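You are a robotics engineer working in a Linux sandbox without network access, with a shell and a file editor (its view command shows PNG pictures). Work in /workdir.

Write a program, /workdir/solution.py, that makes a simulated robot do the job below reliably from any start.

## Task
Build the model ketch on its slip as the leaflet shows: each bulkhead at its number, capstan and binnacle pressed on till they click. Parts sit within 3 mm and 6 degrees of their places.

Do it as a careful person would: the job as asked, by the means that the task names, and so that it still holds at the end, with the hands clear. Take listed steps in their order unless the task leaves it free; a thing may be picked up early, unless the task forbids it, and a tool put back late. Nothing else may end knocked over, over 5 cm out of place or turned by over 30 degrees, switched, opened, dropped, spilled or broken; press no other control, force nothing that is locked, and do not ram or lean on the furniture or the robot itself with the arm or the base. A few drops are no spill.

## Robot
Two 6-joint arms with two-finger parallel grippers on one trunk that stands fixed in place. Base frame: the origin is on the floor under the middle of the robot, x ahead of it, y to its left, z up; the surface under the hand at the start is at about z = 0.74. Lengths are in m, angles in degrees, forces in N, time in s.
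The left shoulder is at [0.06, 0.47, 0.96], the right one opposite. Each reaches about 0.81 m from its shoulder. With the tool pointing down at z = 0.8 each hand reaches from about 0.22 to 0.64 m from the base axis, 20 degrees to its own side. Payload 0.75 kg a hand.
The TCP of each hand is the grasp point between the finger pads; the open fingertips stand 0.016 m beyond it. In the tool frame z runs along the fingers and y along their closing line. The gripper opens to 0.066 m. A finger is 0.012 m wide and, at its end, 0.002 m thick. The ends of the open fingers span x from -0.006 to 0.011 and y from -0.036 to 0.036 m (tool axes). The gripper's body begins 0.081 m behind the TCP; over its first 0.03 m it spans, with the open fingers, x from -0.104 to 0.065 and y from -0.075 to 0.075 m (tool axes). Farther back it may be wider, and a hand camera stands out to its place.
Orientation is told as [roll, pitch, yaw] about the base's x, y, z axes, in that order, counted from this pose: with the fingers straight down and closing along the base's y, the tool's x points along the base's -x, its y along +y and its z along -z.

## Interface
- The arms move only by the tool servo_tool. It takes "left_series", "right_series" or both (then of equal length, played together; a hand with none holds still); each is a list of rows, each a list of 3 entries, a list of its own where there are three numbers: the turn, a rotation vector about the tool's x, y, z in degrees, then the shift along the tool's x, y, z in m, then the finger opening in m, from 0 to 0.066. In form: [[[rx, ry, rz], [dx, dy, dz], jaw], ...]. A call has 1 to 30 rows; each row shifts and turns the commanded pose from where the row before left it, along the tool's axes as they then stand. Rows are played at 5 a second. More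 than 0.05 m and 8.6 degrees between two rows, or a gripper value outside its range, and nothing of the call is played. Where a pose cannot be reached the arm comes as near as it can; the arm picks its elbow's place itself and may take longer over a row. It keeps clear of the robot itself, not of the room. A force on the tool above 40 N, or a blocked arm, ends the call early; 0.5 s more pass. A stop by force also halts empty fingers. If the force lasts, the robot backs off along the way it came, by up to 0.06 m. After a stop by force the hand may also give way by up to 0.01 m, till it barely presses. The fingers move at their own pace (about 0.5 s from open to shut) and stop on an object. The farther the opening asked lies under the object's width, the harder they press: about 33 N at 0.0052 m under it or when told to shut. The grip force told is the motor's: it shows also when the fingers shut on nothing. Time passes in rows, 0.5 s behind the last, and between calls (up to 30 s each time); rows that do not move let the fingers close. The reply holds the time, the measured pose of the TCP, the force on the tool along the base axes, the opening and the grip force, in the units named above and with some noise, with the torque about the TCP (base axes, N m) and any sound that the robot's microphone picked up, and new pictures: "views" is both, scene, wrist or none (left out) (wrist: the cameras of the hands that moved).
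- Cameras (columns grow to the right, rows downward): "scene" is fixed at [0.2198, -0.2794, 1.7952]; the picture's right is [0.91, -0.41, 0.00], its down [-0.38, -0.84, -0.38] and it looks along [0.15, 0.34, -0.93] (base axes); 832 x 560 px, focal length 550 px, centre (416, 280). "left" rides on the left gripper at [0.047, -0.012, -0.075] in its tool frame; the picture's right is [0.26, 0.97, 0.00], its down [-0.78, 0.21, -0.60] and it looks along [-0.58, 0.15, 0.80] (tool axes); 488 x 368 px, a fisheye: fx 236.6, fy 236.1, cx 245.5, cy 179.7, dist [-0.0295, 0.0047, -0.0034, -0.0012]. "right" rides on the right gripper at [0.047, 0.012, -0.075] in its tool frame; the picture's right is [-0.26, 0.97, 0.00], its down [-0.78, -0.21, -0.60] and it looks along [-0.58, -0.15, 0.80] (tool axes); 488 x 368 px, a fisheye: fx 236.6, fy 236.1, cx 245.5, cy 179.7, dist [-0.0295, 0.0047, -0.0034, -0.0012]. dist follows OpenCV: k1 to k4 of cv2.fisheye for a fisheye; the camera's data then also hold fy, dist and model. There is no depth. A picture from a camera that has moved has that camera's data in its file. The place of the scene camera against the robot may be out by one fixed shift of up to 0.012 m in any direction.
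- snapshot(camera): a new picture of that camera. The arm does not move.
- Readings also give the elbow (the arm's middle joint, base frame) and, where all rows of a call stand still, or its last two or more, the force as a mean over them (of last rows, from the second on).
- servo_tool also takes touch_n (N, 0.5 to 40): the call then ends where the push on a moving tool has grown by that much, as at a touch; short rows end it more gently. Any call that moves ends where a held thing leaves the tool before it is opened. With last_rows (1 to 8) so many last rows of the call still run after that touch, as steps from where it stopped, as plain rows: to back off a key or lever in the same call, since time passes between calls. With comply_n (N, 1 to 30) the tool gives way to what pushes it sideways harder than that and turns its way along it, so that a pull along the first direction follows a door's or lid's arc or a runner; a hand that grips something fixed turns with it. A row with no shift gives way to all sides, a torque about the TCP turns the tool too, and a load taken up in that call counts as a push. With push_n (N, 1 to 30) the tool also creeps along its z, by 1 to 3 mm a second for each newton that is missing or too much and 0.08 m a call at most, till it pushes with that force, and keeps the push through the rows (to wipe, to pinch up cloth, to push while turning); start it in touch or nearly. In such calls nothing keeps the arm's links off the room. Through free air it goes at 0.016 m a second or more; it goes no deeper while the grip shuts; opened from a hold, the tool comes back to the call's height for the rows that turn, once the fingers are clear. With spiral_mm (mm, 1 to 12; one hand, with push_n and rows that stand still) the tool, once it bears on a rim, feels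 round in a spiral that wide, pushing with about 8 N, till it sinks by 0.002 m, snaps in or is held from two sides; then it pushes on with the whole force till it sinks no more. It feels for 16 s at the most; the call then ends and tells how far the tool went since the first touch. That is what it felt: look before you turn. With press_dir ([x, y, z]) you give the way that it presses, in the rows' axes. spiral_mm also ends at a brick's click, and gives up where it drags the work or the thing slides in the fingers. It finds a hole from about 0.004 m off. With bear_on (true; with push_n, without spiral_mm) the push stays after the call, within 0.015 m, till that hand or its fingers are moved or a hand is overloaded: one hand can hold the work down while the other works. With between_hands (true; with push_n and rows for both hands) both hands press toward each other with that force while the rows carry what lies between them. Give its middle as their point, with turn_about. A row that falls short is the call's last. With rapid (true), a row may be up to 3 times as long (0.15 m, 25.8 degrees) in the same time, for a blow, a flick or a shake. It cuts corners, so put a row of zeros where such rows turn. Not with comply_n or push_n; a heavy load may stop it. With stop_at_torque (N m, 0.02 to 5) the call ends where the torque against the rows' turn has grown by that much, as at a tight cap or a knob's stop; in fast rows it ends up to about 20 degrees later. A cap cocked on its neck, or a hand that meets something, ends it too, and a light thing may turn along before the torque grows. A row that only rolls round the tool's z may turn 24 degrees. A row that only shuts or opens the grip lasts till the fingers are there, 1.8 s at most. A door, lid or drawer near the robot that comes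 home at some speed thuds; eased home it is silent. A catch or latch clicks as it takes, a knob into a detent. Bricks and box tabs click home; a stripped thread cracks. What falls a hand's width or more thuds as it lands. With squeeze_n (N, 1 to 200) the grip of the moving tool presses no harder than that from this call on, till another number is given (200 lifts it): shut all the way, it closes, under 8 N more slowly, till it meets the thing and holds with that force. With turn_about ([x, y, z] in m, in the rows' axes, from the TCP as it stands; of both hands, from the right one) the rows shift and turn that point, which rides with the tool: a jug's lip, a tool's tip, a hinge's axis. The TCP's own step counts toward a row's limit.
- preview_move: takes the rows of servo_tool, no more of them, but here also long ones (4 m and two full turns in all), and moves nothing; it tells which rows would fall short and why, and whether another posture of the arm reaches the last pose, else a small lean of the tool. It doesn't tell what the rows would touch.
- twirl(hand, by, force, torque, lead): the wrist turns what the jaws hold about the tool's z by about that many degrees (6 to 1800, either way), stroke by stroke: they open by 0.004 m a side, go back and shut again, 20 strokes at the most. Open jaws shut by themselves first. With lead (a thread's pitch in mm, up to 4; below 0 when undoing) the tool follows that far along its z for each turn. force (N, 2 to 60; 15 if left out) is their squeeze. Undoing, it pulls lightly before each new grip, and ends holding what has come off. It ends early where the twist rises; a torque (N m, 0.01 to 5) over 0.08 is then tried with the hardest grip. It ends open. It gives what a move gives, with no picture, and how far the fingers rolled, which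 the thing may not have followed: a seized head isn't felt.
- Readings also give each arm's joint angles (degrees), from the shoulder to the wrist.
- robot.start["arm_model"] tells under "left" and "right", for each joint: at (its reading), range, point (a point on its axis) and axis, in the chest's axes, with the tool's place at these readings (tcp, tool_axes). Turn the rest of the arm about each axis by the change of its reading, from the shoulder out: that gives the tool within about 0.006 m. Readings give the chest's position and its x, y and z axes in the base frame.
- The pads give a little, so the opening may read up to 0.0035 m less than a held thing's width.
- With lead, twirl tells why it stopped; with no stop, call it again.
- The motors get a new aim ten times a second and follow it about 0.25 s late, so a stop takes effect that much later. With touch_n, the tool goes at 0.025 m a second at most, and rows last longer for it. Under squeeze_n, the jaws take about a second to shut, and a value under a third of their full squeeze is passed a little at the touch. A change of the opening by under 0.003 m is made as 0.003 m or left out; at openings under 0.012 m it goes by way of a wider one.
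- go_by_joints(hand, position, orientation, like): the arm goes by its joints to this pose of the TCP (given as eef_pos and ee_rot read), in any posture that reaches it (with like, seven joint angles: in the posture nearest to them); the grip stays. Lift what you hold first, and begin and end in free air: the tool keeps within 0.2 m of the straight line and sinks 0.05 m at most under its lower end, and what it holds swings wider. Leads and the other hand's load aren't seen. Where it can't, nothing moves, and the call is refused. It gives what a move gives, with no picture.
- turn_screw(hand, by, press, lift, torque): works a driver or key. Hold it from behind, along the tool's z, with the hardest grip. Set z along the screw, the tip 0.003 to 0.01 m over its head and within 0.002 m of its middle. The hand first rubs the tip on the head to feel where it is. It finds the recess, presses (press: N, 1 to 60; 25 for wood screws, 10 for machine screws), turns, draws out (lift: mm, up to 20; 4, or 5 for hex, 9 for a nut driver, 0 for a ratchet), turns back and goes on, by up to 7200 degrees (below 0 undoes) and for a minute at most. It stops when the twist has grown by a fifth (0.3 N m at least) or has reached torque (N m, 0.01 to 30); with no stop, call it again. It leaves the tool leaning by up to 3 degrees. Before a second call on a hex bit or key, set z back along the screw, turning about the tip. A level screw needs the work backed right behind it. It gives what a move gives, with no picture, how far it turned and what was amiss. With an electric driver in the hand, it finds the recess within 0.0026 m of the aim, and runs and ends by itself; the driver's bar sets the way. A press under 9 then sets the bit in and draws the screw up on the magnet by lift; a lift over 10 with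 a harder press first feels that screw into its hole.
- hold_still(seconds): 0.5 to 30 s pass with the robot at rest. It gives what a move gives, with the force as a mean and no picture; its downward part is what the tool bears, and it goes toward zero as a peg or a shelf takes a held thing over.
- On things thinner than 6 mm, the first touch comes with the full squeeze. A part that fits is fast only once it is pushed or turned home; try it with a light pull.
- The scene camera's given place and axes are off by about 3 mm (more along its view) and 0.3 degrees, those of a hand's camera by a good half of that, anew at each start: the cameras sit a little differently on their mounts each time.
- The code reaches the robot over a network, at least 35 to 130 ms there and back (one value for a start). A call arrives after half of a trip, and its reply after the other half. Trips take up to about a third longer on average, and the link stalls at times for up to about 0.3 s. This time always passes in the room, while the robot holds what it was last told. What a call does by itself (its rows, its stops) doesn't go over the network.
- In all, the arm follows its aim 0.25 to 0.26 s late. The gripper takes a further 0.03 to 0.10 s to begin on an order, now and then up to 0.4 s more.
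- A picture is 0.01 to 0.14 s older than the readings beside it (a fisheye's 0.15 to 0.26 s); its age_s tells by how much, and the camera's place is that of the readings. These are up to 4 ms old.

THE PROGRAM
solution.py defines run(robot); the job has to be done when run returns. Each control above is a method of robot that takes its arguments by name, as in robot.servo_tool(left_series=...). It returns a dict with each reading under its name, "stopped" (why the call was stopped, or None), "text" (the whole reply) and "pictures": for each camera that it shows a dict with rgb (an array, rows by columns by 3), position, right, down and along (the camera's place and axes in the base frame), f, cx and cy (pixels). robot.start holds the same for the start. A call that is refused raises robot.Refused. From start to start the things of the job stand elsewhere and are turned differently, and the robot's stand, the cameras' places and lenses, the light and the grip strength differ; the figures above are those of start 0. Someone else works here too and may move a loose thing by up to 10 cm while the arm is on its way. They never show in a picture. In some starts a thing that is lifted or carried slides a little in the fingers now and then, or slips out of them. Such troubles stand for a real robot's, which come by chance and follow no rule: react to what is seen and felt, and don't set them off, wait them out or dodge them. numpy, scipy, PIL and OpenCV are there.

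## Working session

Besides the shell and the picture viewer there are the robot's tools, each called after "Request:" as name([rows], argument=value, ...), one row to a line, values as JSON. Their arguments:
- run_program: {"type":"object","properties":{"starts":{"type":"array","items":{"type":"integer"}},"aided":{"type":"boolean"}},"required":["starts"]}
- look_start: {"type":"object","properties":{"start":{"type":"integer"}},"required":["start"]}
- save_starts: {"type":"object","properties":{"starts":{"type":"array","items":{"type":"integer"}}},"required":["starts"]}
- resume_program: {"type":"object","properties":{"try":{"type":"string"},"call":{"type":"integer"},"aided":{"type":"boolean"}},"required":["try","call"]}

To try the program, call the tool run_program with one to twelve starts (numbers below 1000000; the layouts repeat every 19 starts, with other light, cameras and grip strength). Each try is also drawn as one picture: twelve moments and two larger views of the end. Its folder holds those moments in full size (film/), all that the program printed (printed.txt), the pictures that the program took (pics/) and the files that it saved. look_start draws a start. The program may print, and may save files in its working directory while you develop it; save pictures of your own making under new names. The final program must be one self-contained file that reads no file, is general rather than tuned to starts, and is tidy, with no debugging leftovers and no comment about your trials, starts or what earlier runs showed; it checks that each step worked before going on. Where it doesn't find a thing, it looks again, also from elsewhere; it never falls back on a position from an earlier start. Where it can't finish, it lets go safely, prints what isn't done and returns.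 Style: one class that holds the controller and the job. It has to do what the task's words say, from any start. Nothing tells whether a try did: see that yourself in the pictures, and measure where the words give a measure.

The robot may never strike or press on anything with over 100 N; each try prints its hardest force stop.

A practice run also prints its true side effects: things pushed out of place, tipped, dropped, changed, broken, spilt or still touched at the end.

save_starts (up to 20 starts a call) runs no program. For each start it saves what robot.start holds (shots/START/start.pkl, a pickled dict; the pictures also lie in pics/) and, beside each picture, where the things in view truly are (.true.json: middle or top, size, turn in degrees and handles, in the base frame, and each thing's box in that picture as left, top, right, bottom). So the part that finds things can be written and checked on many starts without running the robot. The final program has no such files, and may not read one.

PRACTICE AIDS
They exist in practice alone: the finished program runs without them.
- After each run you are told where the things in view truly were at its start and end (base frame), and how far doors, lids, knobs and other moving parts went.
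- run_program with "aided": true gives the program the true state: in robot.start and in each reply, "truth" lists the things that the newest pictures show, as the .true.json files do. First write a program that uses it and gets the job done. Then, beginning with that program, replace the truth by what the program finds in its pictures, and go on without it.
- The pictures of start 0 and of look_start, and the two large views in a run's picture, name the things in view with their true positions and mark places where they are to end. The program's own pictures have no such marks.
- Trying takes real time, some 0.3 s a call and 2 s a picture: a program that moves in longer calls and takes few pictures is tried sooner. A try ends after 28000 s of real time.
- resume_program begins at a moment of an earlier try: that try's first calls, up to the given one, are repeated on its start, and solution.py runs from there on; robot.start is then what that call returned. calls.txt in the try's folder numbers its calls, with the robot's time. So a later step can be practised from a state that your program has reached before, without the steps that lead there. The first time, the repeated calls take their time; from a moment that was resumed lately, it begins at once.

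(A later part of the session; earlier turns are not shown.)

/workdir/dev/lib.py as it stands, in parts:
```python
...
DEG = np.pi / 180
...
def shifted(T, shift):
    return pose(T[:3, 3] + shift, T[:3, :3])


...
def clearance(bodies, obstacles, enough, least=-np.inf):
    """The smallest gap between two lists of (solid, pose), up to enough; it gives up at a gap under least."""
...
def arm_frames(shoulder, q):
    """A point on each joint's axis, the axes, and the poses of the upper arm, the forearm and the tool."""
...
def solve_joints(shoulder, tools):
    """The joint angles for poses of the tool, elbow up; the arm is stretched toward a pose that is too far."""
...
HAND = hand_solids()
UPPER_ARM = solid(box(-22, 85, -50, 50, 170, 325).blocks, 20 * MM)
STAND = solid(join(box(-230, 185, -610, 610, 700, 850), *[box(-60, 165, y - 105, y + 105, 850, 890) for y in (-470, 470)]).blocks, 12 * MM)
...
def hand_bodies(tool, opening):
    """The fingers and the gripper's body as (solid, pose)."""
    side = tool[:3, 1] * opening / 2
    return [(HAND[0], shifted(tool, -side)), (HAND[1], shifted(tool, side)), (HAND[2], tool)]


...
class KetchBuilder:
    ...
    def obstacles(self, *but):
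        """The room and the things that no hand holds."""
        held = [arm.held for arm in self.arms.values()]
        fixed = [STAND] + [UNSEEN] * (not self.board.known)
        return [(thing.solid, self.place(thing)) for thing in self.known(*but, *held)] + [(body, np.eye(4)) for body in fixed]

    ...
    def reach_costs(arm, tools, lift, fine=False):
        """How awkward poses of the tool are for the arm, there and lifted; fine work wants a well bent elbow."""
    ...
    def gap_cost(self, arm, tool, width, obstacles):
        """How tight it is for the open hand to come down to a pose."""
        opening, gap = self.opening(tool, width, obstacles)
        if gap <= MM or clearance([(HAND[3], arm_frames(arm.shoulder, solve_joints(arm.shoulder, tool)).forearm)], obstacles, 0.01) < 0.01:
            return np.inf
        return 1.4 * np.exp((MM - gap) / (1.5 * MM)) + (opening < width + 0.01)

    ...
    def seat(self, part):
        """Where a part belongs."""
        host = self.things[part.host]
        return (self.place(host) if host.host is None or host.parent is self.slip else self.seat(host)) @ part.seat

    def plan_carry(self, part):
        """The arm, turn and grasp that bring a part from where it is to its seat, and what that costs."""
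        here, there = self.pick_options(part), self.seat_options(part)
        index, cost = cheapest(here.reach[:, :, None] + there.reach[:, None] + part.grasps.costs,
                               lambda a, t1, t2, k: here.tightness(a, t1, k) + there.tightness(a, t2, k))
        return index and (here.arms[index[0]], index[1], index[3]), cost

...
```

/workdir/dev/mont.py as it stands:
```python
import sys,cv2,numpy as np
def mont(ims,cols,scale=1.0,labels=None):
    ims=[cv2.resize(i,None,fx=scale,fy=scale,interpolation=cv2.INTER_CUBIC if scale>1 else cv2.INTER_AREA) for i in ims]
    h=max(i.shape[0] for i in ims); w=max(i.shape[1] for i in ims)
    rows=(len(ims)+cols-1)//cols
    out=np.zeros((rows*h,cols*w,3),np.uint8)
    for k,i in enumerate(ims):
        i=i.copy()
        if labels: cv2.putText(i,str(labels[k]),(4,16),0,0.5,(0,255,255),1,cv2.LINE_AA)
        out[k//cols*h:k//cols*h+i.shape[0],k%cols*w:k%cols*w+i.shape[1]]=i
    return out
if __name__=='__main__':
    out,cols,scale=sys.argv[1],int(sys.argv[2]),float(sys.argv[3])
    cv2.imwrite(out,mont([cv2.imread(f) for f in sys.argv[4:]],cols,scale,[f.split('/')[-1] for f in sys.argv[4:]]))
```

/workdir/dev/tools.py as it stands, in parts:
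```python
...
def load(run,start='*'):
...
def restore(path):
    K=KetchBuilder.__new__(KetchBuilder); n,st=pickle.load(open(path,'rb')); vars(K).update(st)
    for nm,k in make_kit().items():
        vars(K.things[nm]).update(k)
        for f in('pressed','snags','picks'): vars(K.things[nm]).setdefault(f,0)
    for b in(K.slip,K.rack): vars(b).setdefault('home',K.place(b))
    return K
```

```bash
cd /workdir && cat dev/harness.py | head -120; ls runs/038_start247 | head -30; sed -n 205,225p runs/038_start247/calls.txt | cut -c1-400
```

```text
import pickle, time, traceback, resource
np.set_printoptions(precision=1, suppress=True, linewidth=200)
WID={50:1,80:2,98:3,106:4,102:5,90:6,70:7}
def tkey(t):
    n=t['name']
    if n=='bulkhead': return 'bulkhead %d'%WID[round(t['size'][1]*1000)]
    return {'keel building slip':'slip','ship deck':'deck','ship cabin':'cabin','bulkhead board':'rack','ship fittings board':'board','ketch leaflet':'leaflet'}.get(n,n)
class Spy:
    def __init__(s,robot): s.r=robot; s.start=robot.start; s.Refused=robot.Refused; s.n=0; s.T={}; s.eat(robot.start); s.dev=None
    def eat(s,rep):
        for t in rep.get('truth',None) or []: s.T[tkey(t)]=t
    def __getattr__(s,name):
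        f=getattr(s.r,name)
        def call(**kw):
            rep=f(**kw); s.n+=1; s.eat(rep)
            extra=[l for l in rep['text'].split('\n') if l and not l.startswith(('left_','right_','chest','time_s')) and 'joints allow' not in l and not l.startswith('stops so far')] if name!='snapshot' else []
            if extra or rep.get('stopped'): s.dev.note('REPLY',name,rep.get('stopped'),extra)
            return rep
        return call
class Dev(KetchBuilder):
    def __init__(s,robot):
        s.f=open('log.txt','w'); s.g=open('steps.txt','w'); s.shots=[]; s.t0=time.time(); spy=Spy(robot); spy.dev=s
        if RESUME:
            s.task=None; s.robot=spy; s.troubles=RuntimeError,LookupError,ValueError,robot.Refused; spy.n,st=pickle.load(open(RESUME,'rb')); vars(s).update(st)
            for n,k in make_kit().items():
                vars(s.things[n]).update(k)
                for f in('pressed','snags','picks'): vars(s.things[n]).setdefault(f,0)
        else: super().__init__(spy)
    def note(s,*a,file=None):
        print('[%d]'%s.robot.n,*['%.2f'%x if isinstance(x,float) else x for x in a],file=file or s.f,flush=True)
        if not file: s.note(*a,file=s.g)
    def snap(s,camera):
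        v=super().snap(camera); v.n=s.robot.n; v.fits={}
        v.truth=dict(s.robot.T); s.shots.append(dict(n=v.n,cam=camera.name,view=v))
        if len(s.shots)>4: x=s.shots[-5]; x['view']=Record(**{k:w for k,w in vars(x['view']).items() if k not in('smooth','screens','camera','maps','tones','free')})
        return v
    def measure(s,view,thing,*a,**k):
        before=s.place(thing)
        fit=super().measure(view,thing,*a,**k); d=difference(fit.pose,before)
        s.note('   see',view.camera.name,thing.name,'%.2f/%d'%(fit.share,fit.count),'ok' if fit.good else 'BAD','%.1fmm %.1fdeg'%(np.linalg.norm(d[:3])/MM,np.linalg.norm(d[3:])/DEG),file=s.g)
        if hasattr(view,'fits'):
            view.fits[thing.name]=(fit.pose,fit.share,fit.count); view.poses={t.name:s.place(t) for t in s.known()}
            view.hands={n:(a.width,s.place(a),a.held and a.held.name) for n,a in s.arms.items()}; view.pose=s.place(view.camera)
        return fit
    def step_down(s,arm,node,goal,step,*a,**k):
        super().step_down(arm,node,goal,step,*a,**k); d=difference(s.place(node),goal)
        s.note('      step',d[:3]/MM,d[3:]/DEG,'lag %.1f'%(s.lag(arm)/MM),'F',s.reply[arm.name+'_wrist_force'],'w %.1f'%(arm.width/MM),file=s.g)
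    def taus(s,arm):
        fr=arm_frames(arm.shoulder,arm.q); F=np.array(s.reply[arm.name+'_wrist_force']); M=np.array(s.reply[arm.name+'_wrist_torque'])
        return np.cross(fr.axes,fr.tool[:3,3]-fr.points)@F+fr.axes@M
    def play(s,arm,aims,*a,**k):
        try: super().play(arm,aims,*a,**k)
        finally:
            if VERBOSE: s.note('        play',len(aims),'q',' '.join('%.2f'%x for x in arm.q/DEG),'lead',' '.join('%.2f'%x for x in (solve_joints(arm.shoulder,arm.aim)-arm.q)/DEG),'tau',' '.join('%.2f'%x for x in s.taus(arm)),file=s.g)
    def press(s,arm,tool,force):
        super().press(arm,tool,force); d=difference(s.place(arm),tool)
        s.note('      press',d[:3]/MM,d[3:]/DEG,'lag %.1f'%(s.lag(arm)/MM),'F',s.reply[arm.name+'_wrist_force'],'w %.1f'%(arm.width/MM),file=s.g)
    def travel(s,arm,goal,*a):
        s.note('travel',arm.name,brief(goal),file=s.g)
        try: super().travel(arm,goal,*a)
        except RuntimeError as e:
            if 'no free' in str(e): s.stuck=(arm.name,goal); s.checkpoint('stuck%d'%s.robot.n)
            raise
    def true_err(s,thing):
        t=s.robot.T.get(thing.name)
        return '' if t is None else ((s.middle(thing)-t['centre'])/MM).round(1)
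    def find(s,thing,*a):
        t=time.process_time(); super().find(thing,*a); s.note('found',thing.name,brief(s.place(thing)),s.true_err(thing),'%.0fs'%(time.process_time()-t))
    def feel_in(s,arm,part,goal):
        n=s.robot.n; r=super().feel_in(arm,part,goal); d=difference(s.place(part),goal); s.note('feel',r,s.robot.n-n,d[:3]/MM,'q3 %.0f'%(arm.q[2]/DEG)); return r
    def mount(s,part):
        if s.seated(part): return True
        s.checkpoint(part.name); ok=super().mount(part)
        m=s.misfit(part); s.note('MOUNTED' if ok else 'FAILED',part.name,m[:3]/MM,m[3:]/DEG,'sim %.0f cpu %.0f rss %d'%(s.reply['time_s'],time.process_time(),resource.getrusage(0).ru_maxrss//1024)); return ok
    def persist(s,thing,done,step,*a):
        def f(t):
            try: step(t)
            except Exception as e: s.note('TROUBLE',repr(e)); raise
        return super().persist(thing,done,f,*a)
    def survey(s):
        super().survey(); s.note('SURVEY sim %.0f'%s.reply['time_s'],[a.errors[0]/DEG for a in s.arms.values()]); s.checkpoint('survey')
    def review(s,parts):
        n=s.robot.n; super().review(parts); s.note('review',s.robot.n-n,[p.name for p in parts if not s.seated(p)]); s.checkpoint('review%d'%s.robot.n)
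    def bring_home(s,base):
        s.note('home',base.name,(difference(s.place(base),base.home)*(1e3,1e3,1,1,1,1/DEG))[[0,1,5]],s.true_err(base)); super().bring_home(base)
    def checkpoint(s,tag):
        st={k:v for k,v in vars(s).items() if k not in('robot','f','g','shots','t0','troubles')}; st['reply']={k:v for k,v in s.reply.items() if k!='pictures'}
        pickle.dump((s.robot.n,st),open('cp_%s.pkl'%tag.replace(' ',''),'wb')); s.note('== checkpoint',tag)
    def save(s):
        out=[]
        for x in s.shots:
            v=x['view']; out.append({k:getattr(v,k) for k in vars(v) if k not in('smooth','screens','camera','maps','tones','free')}|dict(cam=x['cam']))
        pickle.dump(out,open('shots.pkl','wb')); pickle.dump(s.robot.T,open('truth.pkl','wb')); s.note('calls',s.robot.n,'pictures',len(out),'sim %.0f'%s.reply['time_s'],'real %.0f'%(time.time()-s.t0),'cpu %.0f'%time.process_time(),'rss',resource.getrusage(0).ru_maxrss//1024)
    def from_truth(s):
        for a in s.arms.values(): s.rest(a)
        v=s.snap(s.scene); T=s.robot.T
        flat=((2*MM,2*MM,.3*MM),(.1*DEG,.1*DEG,1*DEG))
        fp=lambda t,z,dy=0: flat_pose(*t['centre'][:2],z,(t['yaw']+dy)*DEG)
        s.put(s.slip,None,fp(T['slip'],TABLE),*flat); s.put(s.rack,None,fp(T['bulkhead 5'],TABLE),*flat)
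        s.put(s.board,None,fp(T['deck'],TABLE)@pose((.002,-.048,0)),*flat)
        for k,n in enumerate([3,6,1,5,7,2,4]): s.put(s.things['bulkhead %d'%n],s.rack,pose((RACK_PLACES[k]*MM,0,MAT*MM)),(.3*MM,1*MM,.2*MM),(.3*DEG,.5*DEG,.3*DEG))
        s.put(s.things['deck'],None,fp(T['deck'],.748)@pose((.003,0,0)),*flat)
        for n in('short mast','tall mast','cabin','dinghy','capstan','binnacle'):
            t=T[n]; P=fp(t,t['foot_top_z'][0])
            if n=='binnacle' and t['tilt']>60: P=pose(t['centre'],turn(X*90*DEG))@pose((0,0,-.016))
            s.put(s.things[n],None,P,(1.5*MM,1.5*MM,.5*MM),(.5*DEG,.5*DEG,2*DEG))
        s.put(s.bench,None,flat_pose(*(s.place(s.board)[:2,3]+(.187,.333)),TABLE,0),(.02,.02,.3*MM),(.05*DEG,.05*DEG,1*DEG))
        for b in(s.slip,s.rack,s.board,s.bench): s.measure(v,b,.3)
def brief(x):
    if isinstance(x,Record): return getattr(x,'name','rec')
    if isinstance(x,np.ndarray): return '(%.3f %.3f %.3f y%.0f t%.0f)'%(*x[:3,3],yaw_of(x)/DEG,np.arccos(min(abs(x[2,2]),1))/DEG) if x.shape==(4,4) else 'arr'
    if isinstance(x,(tuple,list)): return '['+' '.join(map(brief,x[:4]))+']' if not(x and isinstance(x[0],list)) else 'list'
    return '%.2f'%x if isinstance(x,float) else 'fn' if callable(x) else str(x)
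def traced(name,short):
    def f(s,*a,**k):
        t=time.process_time(); n=s.robot.n
        if not name.startswith('plan'): s.note(name,*map(brief,a),file=None if short else s.g)
        r=getattr(KetchBuilder,name)(s,*a,**k)
calls.txt
cp_bulkhead1.pkl
cp_bulkhead2.pkl
cp_bulkhead3.pkl
cp_survey.pkl
film
film.png
log.txt
pics
printed.txt
shots.pkl
solution.py
steps.txt
truth.pkl
205 356.3 s servo_tool
206 357.0 s servo_tool
207 357.8 s servo_tool
208 358.5 s servo_tool
209 359.2 s servo_tool
210 360.0 s servo_tool
211 360.7 s servo_tool
212 361.7 s servo_tool
213 362.4 s servo_tool
214 363.1 s servo_tool
215 363.9 s servo_tool
216 364.6 s servo_tool
217 365.4 s servo_tool
218 366.1 s servo_tool
219 366.9 s servo_tool
220 367.6 s servo_tool
221 368.3 s servo_tool
222 369.1 s servo_tool
223 369.8 s servo_tool
224 370.5 s servo_tool
225 371.3 s servo_tool
```

```bash
cd /workdir && grep -n "robot's body\|meet the robot" -r runs/*/log.txt | cut -c1-330 | awk -F: '{c[$1]++; if(c[$1]<=2) print}' | head -30
```

```text
runs/038_start247/log.txt:30:[217] REPLY servo_tool None ["left hand out of reach, approached as far as the arm can: row 1 (row 1: the arm would meet the robot's body; short by 0.006 m and 1.0 degrees)"]
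runs/038_start247/log.txt:32:[220] REPLY servo_tool None ["left hand out of reach, approached as far as the arm can: row 1 (row 1: the arm would meet the robot's body; short by 0.005 m and 0.0 degrees)"]
```

```bash
cd /workdir && sed -n 120,160p dev/harness.py; sed -n 14,36p runs/038_start247/log.txt | cut -c1-250; awk '/^\[19[5-9]\]|^\[2[01][0-9]\]|^\[22[0-3]\]/' runs/038_start247/steps.txt | cut -c1-220 | tail -50
```

```text
        r=getattr(KetchBuilder,name)(s,*a,**k)
        if name.startswith('plan'): s.note(name,*map(brief,a),'->',brief(r),'%.1fs'%(time.process_time()-t),file=None if short else s.g)
        return r
    if hasattr(KetchBuilder,name): setattr(Dev,name,f)
for n in('plan_carry','plan_pick','plan_clearing','plan_stand','plan_relay','plan_tow','drag','put_down','examine','verify','hand_over','plan_detour','press_on','plan_press','set_aside'): traced(n,True)
for n in('take','fit','look','overview','close_in','see_held','push_home','let_go','check_seat','withdraw','plan_fit','recover'): traced(n,False)
RESUME=None
VERBOSE=False
def run(robot):
    d=Dev(robot)
    try: main(d)
    except Exception: d.note(traceback.format_exc())
    d.save(); print('\n'*3000)
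[41] == checkpoint survey
[41] == checkpoint bulkhead 1
[41] plan_carry bulkhead 1 -> [None inf] 0.0s
[41] plan_stand slip list -> (0.341 0.142 0.740 y-86 t0) 0.5s
[41] drag slip (0.341 0.142 0.740 y-86 t0)
[54] plan_carry bulkhead 1 -> [[left 1 10] 0.51] 0.1s
[54] plan_stand slip list -> None 0.1s
[100] feel True 13 [ 0.  -0.2 19.1] q3 78
[113] MOUNTED bulkhead 1 [ 0.1 -0.1 -0.1] [ 0.   0.  -0.1] sim 229 cpu 51 rss 407
[113] == checkpoint bulkhead 2
[113] plan_carry bulkhead 2 -> [[left 0 34] 0.55] 0.1s
[153] feel True 13 [-0.3  0.3 17.9] q3 90
[165] MOUNTED bulkhead 2 [ 0.  -0.1 -0.1] [-0.1 -0.1 -0.1] sim 306 cpu 57 rss 407
[165] == checkpoint bulkhead 3
[165] plan_carry bulkhead 3 -> [[left 1 34] 0.81] 0.2s
[211] feel True 11 [ 0.1 -0.3 18.1] q3 110
[217] REPLY servo_tool None ["left hand out of reach, approached as far as the arm can: row 1 (row 1: the arm would meet the robot's body; short by 0.006 m and 1.0 degrees)"]
[217] TROUBLE RuntimeError('the left arm stopped short: out of reach')
[220] REPLY servo_tool None ["left hand out of reach, approached as far as the arm can: row 1 (row 1: the arm would meet the robot's body; short by 0.005 m and 0.0 degrees)"]
[220] TROUBLE RuntimeError('the left arm stopped short: out of reach')
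[222] REPLY servo_tool None ["left hand out of reach, approached as far as the arm can: row 1 (row 1: the arm would meet the robot's body; short by 0.003 m and 0.0 degrees)"]
[222] TROUBLE RuntimeError('the left arm stopped short: out of reach')
[225] REPLY servo_tool None ["left hand out of reach, approached as far as the arm can: row 1 (row 1: the arm would meet the robot's body; short by 0.006 m and 1.0 degrees)"]
[195]       step [ 0.1 -0.1 62.2] [-0.  -0.1  0.1] lag 0.8 F [0.4, -1.9, 4.0] w 5.0
[196]       step [-0.7 -1.6 59. ] [-0.   0.1 -0. ] lag 1.1 F [-0.6, -2.6, 4.9] w 5.0
[197]       step [-0.4 -0.2 56.3] [-0.1  0.1  0. ] lag 0.9 F [-0.8, -3.0, 4.4] w 5.0
[198]       step [-0.2 -0.2 53.6] [-0.1  0.1 -0. ] lag 0.8 F [0.3, -1.6, 5.1] w 5.0
[200]    see right slip 0.82/253 ok 0.4mm 0.0deg
[200]    see left slip 0.80/336 ok 0.4mm 0.1deg
[200] see_held left bulkhead 3 [rec rec]
[200]    see right bulkhead 3 0.79/132 ok 0.5mm 0.1deg
[200]    see left bulkhead 3 0.84/112 ok 0.2mm 0.1deg
[201]       step [-0.3  0.4 51. ] [-0.  -0.1  0. ] lag 0.6 F [-0.7, -2.9, 5.0] w 5.0
[202]       step [-0.1  0.4 45.5] [0.3 0.1 0.1] lag 0.2 F [-1.8, 2.1, 4.0] w 5.0
[203]       step [ 0.6 -0.4 42.8] [ 0.  -0.   0.2] lag 2.4 F [0.1, -1.2, 4.1] w 5.0
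[204]       step [ 0.5 -0.4 37.2] [-0.1 -0.  -0. ] lag 1.8 F [0.4, -2.6, 3.9] w 5.0
[205]       step [ 0.3  0.1 31.4] [-0.2 -0.  -0.1] lag 1.0 F [1.1, -2.9, 5.7] w 5.0
[206]       step [ 0.3  0.2 29.4] [-0.1 -0.  -0.1] lag 1.5 F [-0.5, -0.3, 4.6] w 5.0
[207]       step [ 0.2  0.3 26.6] [-0.1  0.   0. ] lag 1.2 F [-0.2, -2.9, 4.6] w 5.0
[208]       step [ 0.3  0.4 24.1] [ 0.1  0.1 -0.1] lag 1.3 F [-0.6, 0.9, 3.7] w 5.0
[209]       step [-0.  -0.3 23.4] [-0.2 -0.   0. ] lag 3.0 F [-2.2, 0.8, 7.3] w 5.0
[210]       step [ 0.1 -0.3 20.2] [-0.1  0.   0.1] lag 2.3 F [0.1, -2.4, 2.9] w 5.0
[211]       step [ 0.1 -0.3 18.1] [-0.1  0.   0.1] lag 1.8 F [0.6, -2.6, 4.4] w 5.0
[211] feel True 11 [ 0.1 -0.3 18.1] q3 110
[212]       step [ 0.  -0.5 10. ] [-0.1  0.   0.2] lag 1.8 F [0.6, -0.1, 5.2] w 5.0
[213]       step [ 0.1 -0.6  5.7] [-0.1  0.1  0.1] lag 1.9 F [0.4, -1.4, 4.6] w 5.0
[213] push_home left bulkhead 3
[214]       step [ 0.1 -0.8  1.8] [  -0.3   -0.4 -179.8] lag 2.0 F [0.7, -1.7, 4.8] w 5.0
[215]       step [ 0.3 -0.9  0.9] [  -0.1   -0.8 -179.4] lag 5.0 F [-4.3, 6.4, 12.6] w 5.0
[216]       step [ 0.5 -1.2  1. ] [   0.3   -1.3 -179.2] lag 8.9 F [-6.3, 3.2, 15.1] w 5.0
[217] REPLY servo_tool None ["left hand out of reach, approached as far as the arm can: row 1 (row 1: the arm would meet the robot's body; short by 0.006 m and 1.0 degrees)"]
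[217] TROUBLE RuntimeError('the left arm stopped short: out of reach')
[217] recover
[218] push_home left bulkhead 3
[219]       step [ 0.6 -1.4  1. ] [   0.6   -1.3 -179.4] lag 6.0 F [-8.0, 5.1, 16.2] w 5.0
[220] REPLY servo_tool None ["left hand out of reach, approached as far as the arm can: row 1 (row 1: the arm would meet the robot's body; short by 0.005 m and 0.0 degrees)"]
[220] TROUBLE RuntimeError('the left arm stopped short: out of reach')
[220] recover
[221] push_home left bulkhead 3
[222] REPLY servo_tool None ["left hand out of reach, approached as far as the arm can: row 1 (row 1: the arm would meet the robot's body; short by 0.003 m and 0.0 degrees)"]
[222] TROUBLE RuntimeError('the left arm stopped short: out of reach')
[222] recover
[223] push_home left bulkhead 3
```

```bash
cd /workdir/dev && cat tools.py | head -60; cat > c80.py <<'E'
from tools import *
import pickle
S=pickle.load(open('../runs/038_start247/shots.pkl','rb'))
for s in S:
    if 195<=s['n']<=260 and 'hands' in s:
        w,T,h=s['hands']['left']; q=solve_joints(np.array([.06,.47,.96]),T)
        print(s['n'],s['cam'],T[:3,3].round(3),T[:3,:3].round(2).tolist(),(q/DEG).round(0))
        T2=shifted(T,-Z*0.058); fr=arm_frames(np.array([.06,.47,.96]),solve_joints(np.array([.06,.47,.96]),T2))
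        print(solve_joints(np.array([.06,.47,.96]),T2)/DEG, fr.points.round(3).tolist())
        for b in hand_bodies(T2,.005)+[(HAND[3],fr.forearm),(UPPER_ARM,fr.upper)]: print('  ',clearance([b],[(STAND,np.eye(4))],.2))
        break
E
python3 c80.py
```

```text
import sys,pickle,json,time
sys.path[:0]=['/workdir/src','/workdir/dev']
from lib import *
from mont import mont

np.set_printoptions(precision=3,suppress=True,linewidth=170)
def rectify(view,T,u,v,level,axes=(X,Y,Z),res=5,grid=10):
    """T: object pose in camera frame; u,v ranges in mm; v runs upward"""
    uu,vv=np.meshgrid(np.arange(u[0],u[1],1/res),np.arange(v[1],v[0],-1/res))
    P=(uu[...,None]*axes[0]+vv[...,None]*axes[1]+level*axes[2])*MM
    px=project(view,apply(T,P)).astype(np.float32)
    im=cv2.remap(view.rgb[:,:,::-1],px,None,cv2.INTER_CUBIC)
    return im
def gridify(im,u,v,res,grid=10):
    im=np.ascontiguousarray(im.astype(np.uint8));o=im.copy()
    for a in range(int(np.ceil(u[0]/grid))*grid,int(u[1]),grid):
        x=int(round((a-u[0])*res));cv2.line(o,(x,0),(x,im.shape[0]),(255,255,0),1)
    for a in range(int(np.ceil(v[0]/grid))*grid,int(v[1]),grid):
        y=int(round((v[1]-a)*res));cv2.line(o,(0,y),(im.shape[1],y),(255,255,0),1)
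    im=cv2.addWeighted(im,.7,o,.3,0)
    for a in range(int(np.ceil(u[0]/grid))*grid,int(u[1]),grid):
        cv2.putText(im,str(a),(int((a-u[0])*res)+1,12),0,.38,(255,0,255),1,cv2.LINE_AA)
    for a in range(int(np.ceil(v[0]/grid))*grid,int(v[1]),grid):
        cv2.putText(im,str(a),(1,int((v[1]-a)*res)-1),0,.38,(255,0,255),1,cv2.LINE_AA)
    return im
def overlay(view,items,scale=2,crop=None,spacing=3.0):
    im=cv2.resize(view.rgb[:,:,::-1],None,fx=scale,fy=scale,interpolation=cv2.INTER_CUBIC)
    for k,(sh,T) in enumerate(items):
        e=edge_points(view,sh,T,[o for j,o in enumerate(items) if j!=k],spacing=spacing,apart=0)
        for p in e.pixels:
            cv2.circle(im,tuple(((p+.5)*scale*16-8).astype(int)),16,[(0,255,0),(255,0,255),(255,255,0),(0,0,255)][k%4],-1,cv2.LINE_AA,4)
    if crop is not None:
        x0,y0,x1,y1=[int(c*scale) for c in crop]; im=im[max(y0,0):y1,max(x0,0):x1]
    return im
def bundle(make,par,obs,free,iters=4,reach=2,verbose=True,spacing=3.0,fixpose=False):
    """obs: list of Record(view,pose[,others]); make(par)->shape; per-view free pose; shared shape parameters"""
    for it in range(iters):
        sh=make(par);alt=[make({**par,k:par[k]+0.02}) for k in free]
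        H=np.eye(len(free))/3.0**2;g=np.zeros(len(free));back=[];res=[]
        for o in obs:
            v=o.view;T=o.pose
            e=edge_points(v,sh,T,getattr(o,'others',()),spacing,apart=min(3.0,1.1*spacing))
            if len(e.points)<8: back.append(None);continue
            off,w=find_edges(v,e.pixels,e.normal,reach);w=w/(1+(off/(0.25*reach))**2)**2
            seen=apply(T,e.points);Jp=edge_rows(v,T,e.points,e.normal);G=Jp[:,:3]
            pt=lambda s:s.a[e.edge]+e.share[:,None]*(s.b-s.a)[e.edge]
            Js=np.stack([np.sum(((pt(a)-e.points)@T[:3,:3].T)*G,1)/0.02 for a in alt],1) if free else np.zeros((len(w),0))
            A=Jp.T@(Jp*w[:,None])+np.diag([1e4]*3+[1e2]*3)*(1e9 if fixpose else 1);B=Jp.T@(Js*w[:,None]);b=Jp.T@(w*off)
            if hasattr(o,'prior'): W=np.diag(.5**2/o.sigma**2);A=A+W;b=b+W@difference(o.prior,T)
            Ai=np.linalg.inv(A);H+=Js.T@(Js*w[:,None])-B.T@Ai@B;g+=Js.T@(w*off)-B.T@Ai@b;back.append((Ai,B,b));res.append(off[w>0.1])
        d=np.linalg.solve(H,g)
        for k,x in zip(free,d): par[k]+=x
        for o,bk in zip(obs,back):
            if bk: o.pose=nudged(o.pose,bk[0]@(bk[2]-bk[1]@d))
    res=np.concatenate(res)
    if verbose: print('rms %.3f n %d'%(res.std(),len(res)),' '.join('%s=%.2f(%.2f)'%(k,par[k],s*.3) for k,s in zip(free,np.sqrt(np.diag(np.linalg.inv(H))))))
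    return par
# finger mask from the per-pixel maximum over many pictures
def still_mask(S):
    m=np.percentile(np.array([s['pic']['rgb'].max(2) for s in S]),85,axis=0)<105
199 right [0.311 0.108 0.884] [[0.78, 0.06, 0.62], [0.05, -1.0, 0.03], [0.62, 0.01, -0.78]] [-71.  19. 109.  49.  52.  74.]
[-70.906  26.11  111.121  55.894  45.982  64.232] [[0.06, 0.47, 0.96], [0.06, 0.47, 0.96], [0.121, 0.295, 1.203], [0.187, 0.102, 0.983], [0.187, 0.102, 0.983], [0.187, 0.102, 0.983]]
   0.048481334975579035
   0.050208309346512256
   -0.014244493969072083
   0.0512758605649474
   0.16834601795445278
```

```bash
cd /workdir/dev && grep -n "^def solid" -A62 ../src/geo.py; sed -n '/^def restore/,/^def /p' tools.py
```

```text
201:def solid(blocks, step=4 * MM):
202-    """Convex blocks made ready for measuring gaps: their planes, and points along their edges."""
203-    points = [b.corners for b in blocks]
204-    for b in blocks:
205-        hull = ConvexHull(b.corners)
206-        normals = hull.equations[:, :3]
207-        face, k = np.nonzero(np.sum(normals[:, None] * normals[hull.neighbors], 2) < 0.9999)
208-        for p, q in zip(b.corners[hull.simplices[face, k - 1]], b.corners[hull.simplices[face, k - 2]]):
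209-            points.append(np.linspace(p, q, min(int(np.linalg.norm(q - p) / step), 100) + 2))
210-    points = np.concatenate(points)
211-    low, high = points.min(0), points.max(0)
212-    points = points[np.unique(np.round(points / min(0.6 * step, 3 * MM)), axis=0, return_index=True)[1]]
213-    planes = [np.r_[np.c_[b.normals, b.offsets], sides[(sides[:, :3] @ b.normals.T).max(1) < 0.95]] for b in blocks
214-              for sides in [np.r_[np.c_[np.eye(3), -b.corners.max(0)], np.c_[-np.eye(3), b.corners.min(0)]]]]
215-    return Record(points=points, low=low, high=high, centre=(low + high) / 2, radius=np.linalg.norm(high - low) / 2,
216-                  normals=np.concatenate(planes)[:, :3], offsets=np.concatenate(planes)[:, 3],
217-                  starts=np.cumsum([0] + [len(some) for some in planes[:-1]]))
218-
219-
220-def clearance(bodies, obstacles, enough, least=-np.inf):
221-    """The smallest gap between two lists of (solid, pose), up to enough; it gives up at a gap under least."""
222-    gap = enough
223-    centres = np.reshape([apply(B, b.centre) for b, B in obstacles], (-1, 3))
224-    radii = np.array([b.radius for b, _ in obstacles])
225-    for a, A in bodies:
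226-        for k in np.flatnonzero(np.linalg.norm(centres - apply(A, a.centre), axis=1) < radii + a.radius + gap):
227-            b, B = obstacles[k]
228-            for body, other, T in ((b, a, inverse(B) @ A), (a, b, inverse(A) @ B)):
229-                points, reach = apply(T, other.points), max(gap, 0)
230-                points = points[((points > body.low - reach) & (points < body.high + reach)).all(1)]
231-                if not len(points):
232-                    continue
233-                heights = body.normals @ points.T + body.offsets[:, None]
234-                gap = min(gap, np.maximum.reduceat(heights, body.starts).min())
235-                if gap < least:
236-                    return gap
237-    return gap
238-
239-
240-def keeps_clear(body, path, obstacles, margin):
241-    """Whether a solid on a path comes no nearer to any obstacle than the margin, or than it is at the first pose."""
242-    gaps = np.array([[clearance([(body, T)], [obstacle], margin) for obstacle in obstacles] for T in path])
243-    return (gaps > gaps[0] - 1.5 * MM).all()
244-
245-
246-# ---------------------------------------------------------------- pictures
247-
248-def make_view(picture):
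249-    """A picture with its camera, ready for measuring."""
250-    axes = Rotation.from_matrix(np.column_stack([picture[k] for k in ('right', 'down', 'along')])).as_matrix()
251-    rgb = np.ascontiguousarray(picture['rgb'])
252-    fisheye = picture.get('model') == 'fisheye'
253-    return Record(rgb=rgb, smooth=cv2.GaussianBlur(rgb.astype(np.float32), (0, 0), 0.6), fisheye=fisheye,
254-                  focal=np.array([picture['f'], picture.get('fy', picture['f'])], float),
255-                  centre=np.array([picture['cx'], picture['cy']], float) - 0.5,
256-                  dist=np.asarray(picture['dist'], float) if fisheye else None,
257-                  told=pose(picture['position'], axes), pose=pose(picture['position'], axes), screens=[], maps={})
258-
259-
260-def bend(view, angle):
261-    k, a2 = view.dist, angle * angle
262-    return angle * (1 + a2 * (k[0] + a2 * (k[1] + a2 * (k[2] + a2 * k[3]))))
263-
def restore(path):
    K=KetchBuilder.__new__(KetchBuilder); n,st=pickle.load(open(path,'rb')); vars(K).update(st)
    for nm,k in make_kit().items():
        vars(K.things[nm]).update(k)
        for f in('pressed','snags','picks'): vars(K.things[nm]).setdefault(f,0)
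    for b in(K.slip,K.rack): vars(b).setdefault('home',K.place(b))
    return K
```

```bash
cd /workdir && awk '/^\[16[5-9]\]|^\[1[78][0-9]\]|^\[19[0-4]\]/' runs/038_start247/steps.txt | cut -c1-200 | grep -v "   step" | head -50; cd dev; cat > c81.py <<'E'
from tools import *
K=restore('../runs/038_start247/cp_bulkhead3.pkl')
p=K.things['bulkhead 3']; arm=K.arms['left']
plan,c=K.plan_carry(p); print(plan[1:],c)
for t in (0,1):
    tool=K.seat(p)@p.grasps.poses[t,plan[2]]
    print(t,tool.round(3), K.reach_costs(arm,tool,.09,True), K.gap_cost(arm,tool,.006,K.obstacles(p)))
    print([clearance([b],[(STAND,np.eye(4))],.2) for b in hand_bodies(tool,.005)])
E
python3 c81.py
```

```text
[165]    see right slip 0.80/255 ok 0.2mm 0.1deg
[165]    see left slip 0.86/563 ok 0.9mm 0.1deg
[165]    see right bulkhead 2 0.83/129 ok 0.5mm 0.1deg
[165]    see left bulkhead 2 0.92/70 ok 0.1mm 0.2deg
[165] MOUNTED bulkhead 2 [ 0.  -0.1 -0.1] [-0.1 -0.1 -0.1] sim 306 cpu 57 rss 407
[165] == checkpoint bulkhead 3
[165] plan_carry bulkhead 3 -> [[left 1 34] 0.81] 0.2s
[165] take left bulkhead 3 1 34
[165] travel left (0.334 0.420 0.847 y89 t15)
[168]    see left rack 0.82/469 ok 1.1mm 0.1deg
[168]    see left bulkhead 3 0.84/90 ok 0.3mm 0.1deg
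[177] plan_fit left bulkhead 3 -> (0.000 0.000 0.000 y180 t0) 0.0s
[177] fit left bulkhead 3 (0.000 0.000 0.000 y180 t0)
[177] travel left (0.319 0.108 0.910 y4 t15)
[178] travel right arr
[181]    see right slip 0.82/267 ok 0.7mm 0.1deg
[181]    see left slip 0.88/493 ok 0.6mm 0.1deg
[181] see_held left bulkhead 3 [rec rec]
[181]    see right bulkhead 3 0.22/146 BAD 5.6mm 4.4deg
[181]    see left bulkhead 3 0.48/118 BAD 2.6mm 3.9deg
[181]    see right bulkhead 3 0.89/117 ok 0.2mm 0.2deg
[181]    see left bulkhead 3 0.78/107 ok 0.2mm 0.0deg
[181] plan_fit left bulkhead 3 -> (0.000 0.000 0.000 y0 t0) 0.0s
[181] close_in left bulkhead 3 (0.346 0.110 0.776 y94 t0) 0.05
[191]    see right slip 0.80/251 ok 0.2mm 0.0deg
[191]    see left slip 0.80/331 ok 0.7mm 0.2deg
[191] see_held left bulkhead 3 [rec rec]
[191]    see right bulkhead 3 0.79/134 ok 0.6mm 0.1deg
[191]    see left bulkhead 3 0.81/112 ok 0.1mm 0.2deg
[191] plan_fit left bulkhead 3 -> (0.000 0.000 0.000 y0 t0) 0.0s
[191] close_in left bulkhead 3 (0.346 0.110 0.776 y94 t0) 0.05
(np.int64(1), np.int64(34)) 0.8134354023474177
0 [[-0.964 -0.064 -0.259  0.373]
 [-0.062  0.998 -0.017  0.112]
 [ 0.26  -0.    -0.966  0.825]
 [ 0.     0.     0.     1.   ]] 0.38349507137112127 0.026933625810844613
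[np.float64(0.1530559825180681), np.float64(0.15080736643512996), np.float64(0.11330644382375535)]
1 [[ 0.964  0.064  0.257  0.319]
 [ 0.062 -0.998  0.017  0.108]
 [ 0.258  0.    -0.966  0.826]
 [ 0.     0.     0.     1.   ]] 0.13633435212705275 0.026608525088943895
[np.float64(0.08012103893631002), np.float64(0.08471565651791117), np.float64(0.024088584072745875)]
```

```bash
cd /workdir && grep -n "" runs/038_start240/log.txt | sed -n '/checkpoint bulkhead 6/,$p' | cut -c1-170 | head -70; awk '/^\[4[34][0-9]\]|^\[45[0-9]\]/' runs/038_start240/steps.txt | cut -c1-150 | tail -48
```

```text
43:[397] == checkpoint bulkhead 6
44:[397] plan_carry bulkhead 6 -> [[left 1 30] 0.60] 0.1s
45:[439] feel True 18 [ 5.8 -2.3 18.3] q3 86
46:[447] plan_carry bulkhead 6 -> [[left 0 31] 0.78] 0.2s
47:[450] TROUBLE RuntimeError('the bulkhead 6 is not where it was')
48:[453] verify bulkhead 6
49:[458] found bulkhead 6 (0.333 0.386 0.723 y-4 t1) [-124.8  221.3   -5.7] 3s
50:[458] plan_carry bulkhead 6 -> [None inf] 0.6s
51:[458] plan_stand rack list -> None 0.2s
52:[458] plan_stand slip list -> None 0.0s
53:[458] plan_pick bulkhead 6 -> [[left 0 1 (0.003 -0.000 -0.002 y5 t4)] 4.78] 3.8s
54:[466] TROUBLE RuntimeError('the fingers missed the bulkhead 6')
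55:[470] verify bulkhead 6
56:[476] examine rec bulkhead 6 rec (0.476 0.172 0.719 y83 t0)
57:[481] found bulkhead 6 (0.436 0.165 0.761 y156 t75) [2.6 1.3 0.5] 6s
58:[481] plan_carry bulkhead 6 -> [None inf] 0.1s
59:[481] plan_stand slip list -> None 0.0s
60:[481] plan_pick bulkhead 6 -> [[left 1 65 (0.000 0.000 0.000 y0 t0)] 1.12] 0.1s
61:[491] plan_relay left bulkhead 6 (0.015 0.002 0.025 y65 t90) 0.05 arr -> [(0.361 0.542 0.762 y-93 t75) 25.43] 0.5s
62:[491] plan_detour left bulkhead 6 (0.015 0.002 0.025 y65 t90) 0.05 -> None 1.0s
63:[491] set_aside left
64:[491] plan_relay left bulkhead 6 (0.015 0.002 0.025 y65 t90) 0.05 arr -> [(0.361 0.542 0.762 y-93 t75) 25.43] 0.4s
65:[491] put_down left bulkhead 6 (0.361 0.542 0.762 y-93 t75)
66:[507] verify bulkhead 6
67:[513] examine rec bulkhead 6 rec (0.330 0.526 0.758 y-30 t90)
68:[517] found bulkhead 6 (0.360 0.545 0.743 y138 t89) [ 1.1  1.9 -0.3] 6s
69:[517] plan_carry bulkhead 6 -> [None inf] 0.5s
70:[517] plan_stand slip list -> None 0.0s
71:[517] plan_pick bulkhead 6 -> [[left 1 57 (0.000 0.000 0.000 y0 t0)] 2.48] 0.1s
72:[528] plan_relay left bulkhead 6 (0.017 0.009 0.025 y90 t90) 0.05 arr -> [(0.502 0.102 0.743 y60 t90) 21.62] 1.0s
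73:[528] plan_detour left bulkhead 6 (0.017 0.009 0.025 y90 t90) 0.05 -> None 1.6s
74:[528] set_aside left
75:[528] plan_relay left bulkhead 6 (0.017 0.009 0.025 y90 t90) 0.05 arr -> [(0.502 0.102 0.743 y60 t90) 21.62] 1.1s
76:[528] put_down left bulkhead 6 (0.502 0.102 0.743 y60 t90)
77:[541] verify bulkhead 6
78:[547] examine rec bulkhead 6 rec (0.476 0.071 0.719 y-44 t0)
79:[552] found bulkhead 6 (0.504 0.100 0.743 y90 t90) [ 1.2  0.3 -0.3] 6s
80:[552] plan_carry bulkhead 6 -> [None inf] 0.0s
81:[552] plan_stand slip list -> None 0.0s
82:[552] plan_pick bulkhead 6 -> [[left 1 57 (0.000 0.000 0.000 y0 t0)] 3.27] 0.1s
83:[561] plan_relay left bulkhead 6 (0.017 0.007 0.025 y89 t90) 0.05 arr -> [(0.490 0.545 0.743 y90 t90) 21.71] 1.1s
84:[561] plan_detour left bulkhead 6 (0.017 0.007 0.025 y89 t90) 0.05 -> None 1.6s
85:[561] set_aside left
86:[561] plan_relay left bulkhead 6 (0.017 0.007 0.025 y89 t90) 0.05 arr -> [(0.490 0.545 0.743 y90 t90) 21.71] 1.1s
87:[561] put_down left bulkhead 6 (0.490 0.545 0.743 y90 t90)
88:[574] verify bulkhead 6
89:[580] examine rec bulkhead 6 rec (0.487 0.495 0.719 y86 t0)
90:[584] found bulkhead 6 (0.490 0.545 0.742 y38 t90) [ 0.1  0.9 -1.2] 6s
91:[584] plan_carry bulkhead 6 -> [None inf] 0.4s
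92:[584] plan_stand slip list -> None 0.0s
93:[584] plan_pick bulkhead 6 -> [[left 1 57 (0.000 0.000 0.000 y0 t0)] 2.82] 0.1s
94:[594] plan_relay left bulkhead 6 (0.016 0.009 0.025 y90 t90) 0.05 arr -> [(0.512 0.508 0.743 y-30 t90) 22.05] 1.1s
95:[594] plan_detour left bulkhead 6 (0.016 0.009 0.025 y90 t90) 0.05 -> None 1.6s
96:[594] set_aside left
97:[594] plan_relay left bulkhead 6 (0.016 0.009 0.025 y90 t90) 0.05 arr -> [(0.512 0.508 0.743 y-30 t90) 22.05] 1.1s
98:[594] put_down left bulkhead 6 (0.512 0.508 0.743 y-30 t90)
99:[608] verify bulkhead 6
100:[614] examine rec bulkhead 6 rec (0.472 0.519 0.719 y32 t0)
101:[618] found bulkhead 6 (0.511 0.508 0.742 y142 t90) [-0.5  1.5 -0.9] 6s
102:[618] plan_carry bulkhead 6 -> [None inf] 0.4s
103:[618] plan_stand slip list -> None 0.0s
104:[618] plan_pick bulkhead 6 -> [[left 1 55 (0.000 0.000 0.000 y0 t0)] 2.23] 0.1s
105:[626] plan_relay left bulkhead 6 (0.017 0.007 0.025 y-90 t90) 0.05 arr -> [(0.502 0.498 0.743 y-60 t90) 21.66] 1.1s
106:[626] plan_detour left bulkhead 6 (0.017 0.007 0.025 y-90 t90) 0.05 -> None 1.6s
107:[626] set_aside left
108:[626] plan_relay left bulkhead 6 (0.017 0.007 0.025 y-90 t90) 0.05 arr -> [(0.502 0.498 0.743 y-60 t90) 21.66] 1.1s
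109:[626] put_down left bulkhead 6 (0.502 0.498 0.743 y-60 t90)
110:[640] verify bulkhead 6
111:[646] examine rec bulkhead 6 rec (0.506 0.495 0.758 y-58 t90)
112:[651] found bulkhead 6 (0.505 0.498 0.741 y-48 t88) [ 0.3  0.6 -1.3] 5s
[436]       step [ 0.4  0.  23. ] [-0.  -0.1  0. ] lag 7.1 F [-6.4, 6.9, 10.7] w 4.9
[438]       step [ 4.5 -1.8 19.7] [-0.3 -0.6 -0.1] lag 6.0 F [8.0, -5.4, 12.3] w 4.9
[439] feel True 18 [ 5.8 -2.3 18.3] q3 86
[440]       step [ 7.9 -3.3 16. ] [-0.7 -1.2  0. ] lag 10.7 F [8.1, -4.7, 13.9] w 4.9
[440] push_home left bulkhead 6
[441]       press [ 0.9 -0.3 -1. ] [-0.3 -0.3 -0. ] lag 13.2 F [10.4, -5.6, 14.6] w 4.9
[442] let_go left slip
[443] withdraw left
[445] check_seat bulkhead 6 right left
[447]    see right slip 0.67/115 ok 0.4mm 0.2deg
[447]    see left slip 0.76/349 ok 0.2mm 0.0deg
[447]    see right bulkhead 6 0.26/151 BAD 21.5mm 0.2deg
[447]    see left bulkhead 6 0.25/111 BAD 2.9mm 0.3deg
[447]    see right bulkhead 6 0.52/140 ok 8.1mm 14.0deg
[447]    see left bulkhead 6 0.23/145 BAD 8.7mm 3.8deg
[447] plan_carry bulkhead 6 -> [[left 0 31] 0.78] 0.2s
[447] take left bulkhead 6 0 31
[447] travel left (0.414 0.168 0.903 y165 t13)
[450]    see left slip 0.71/288 ok 0.4mm 0.0deg
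[450]    see left bulkhead 6 0.21/112 BAD 5.6mm 14.9deg
[450]    see left slip 0.72/284 ok 0.1mm 0.0deg
[450]    see left bulkhead 6 0.27/140 BAD 9.6mm 4.8deg
[450]    see left slip 0.71/282 ok 0.1mm 0.0deg
[450] TROUBLE RuntimeError('the bulkhead 6 is not where it was')
[450] recover
[450] overview
[450] travel left arr
[451] travel right arr
[453] verify bulkhead 6
[453] look arr [bulkhead 6] []
[453] travel left arr
[456]    see left rack 0.79/326 ok 0.6mm 0.2deg
[456]    see left slip 0.00/0 BAD 0.0mm 0.0deg
[456]    see left rack 0.79/327 ok 0.0mm 0.1deg
[456]    see left bulkhead 6 0.56/108 ok 20.9mm 0.9deg
[456] look arr [bulkhead 6] [arr]
[456] travel left arr
[458]    see left rack 0.84/462 ok 1.9mm 0.3deg
[458]    see left slip 0.00/0 BAD 0.0mm 0.0deg
[458]    see left rack 0.84/448 ok 0.2mm 0.0deg
[458]    see left bulkhead 6 0.71/83 ok 4.4mm 2.4deg
[458] found bulkhead 6 (0.333 0.386 0.723 y-4 t1) [-124.8  221.3   -5.7] 3s
[458] plan_carry bulkhead 6 -> [None inf] 0.6s
[458] plan_stand rack list -> None 0.2s
[458] plan_stand slip list -> None 0.0s
[458] plan_pick bulkhead 6 -> [[left 0 1 (0.003 -0.000 -0.002 y5 t4)] 4.78] 3.8s
[458] take left bulkhead 6 0 1 (0.003 -0.000 -0.002 y5 t4)
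[458] travel left (0.332 0.404 0.829 y81 t7)
```

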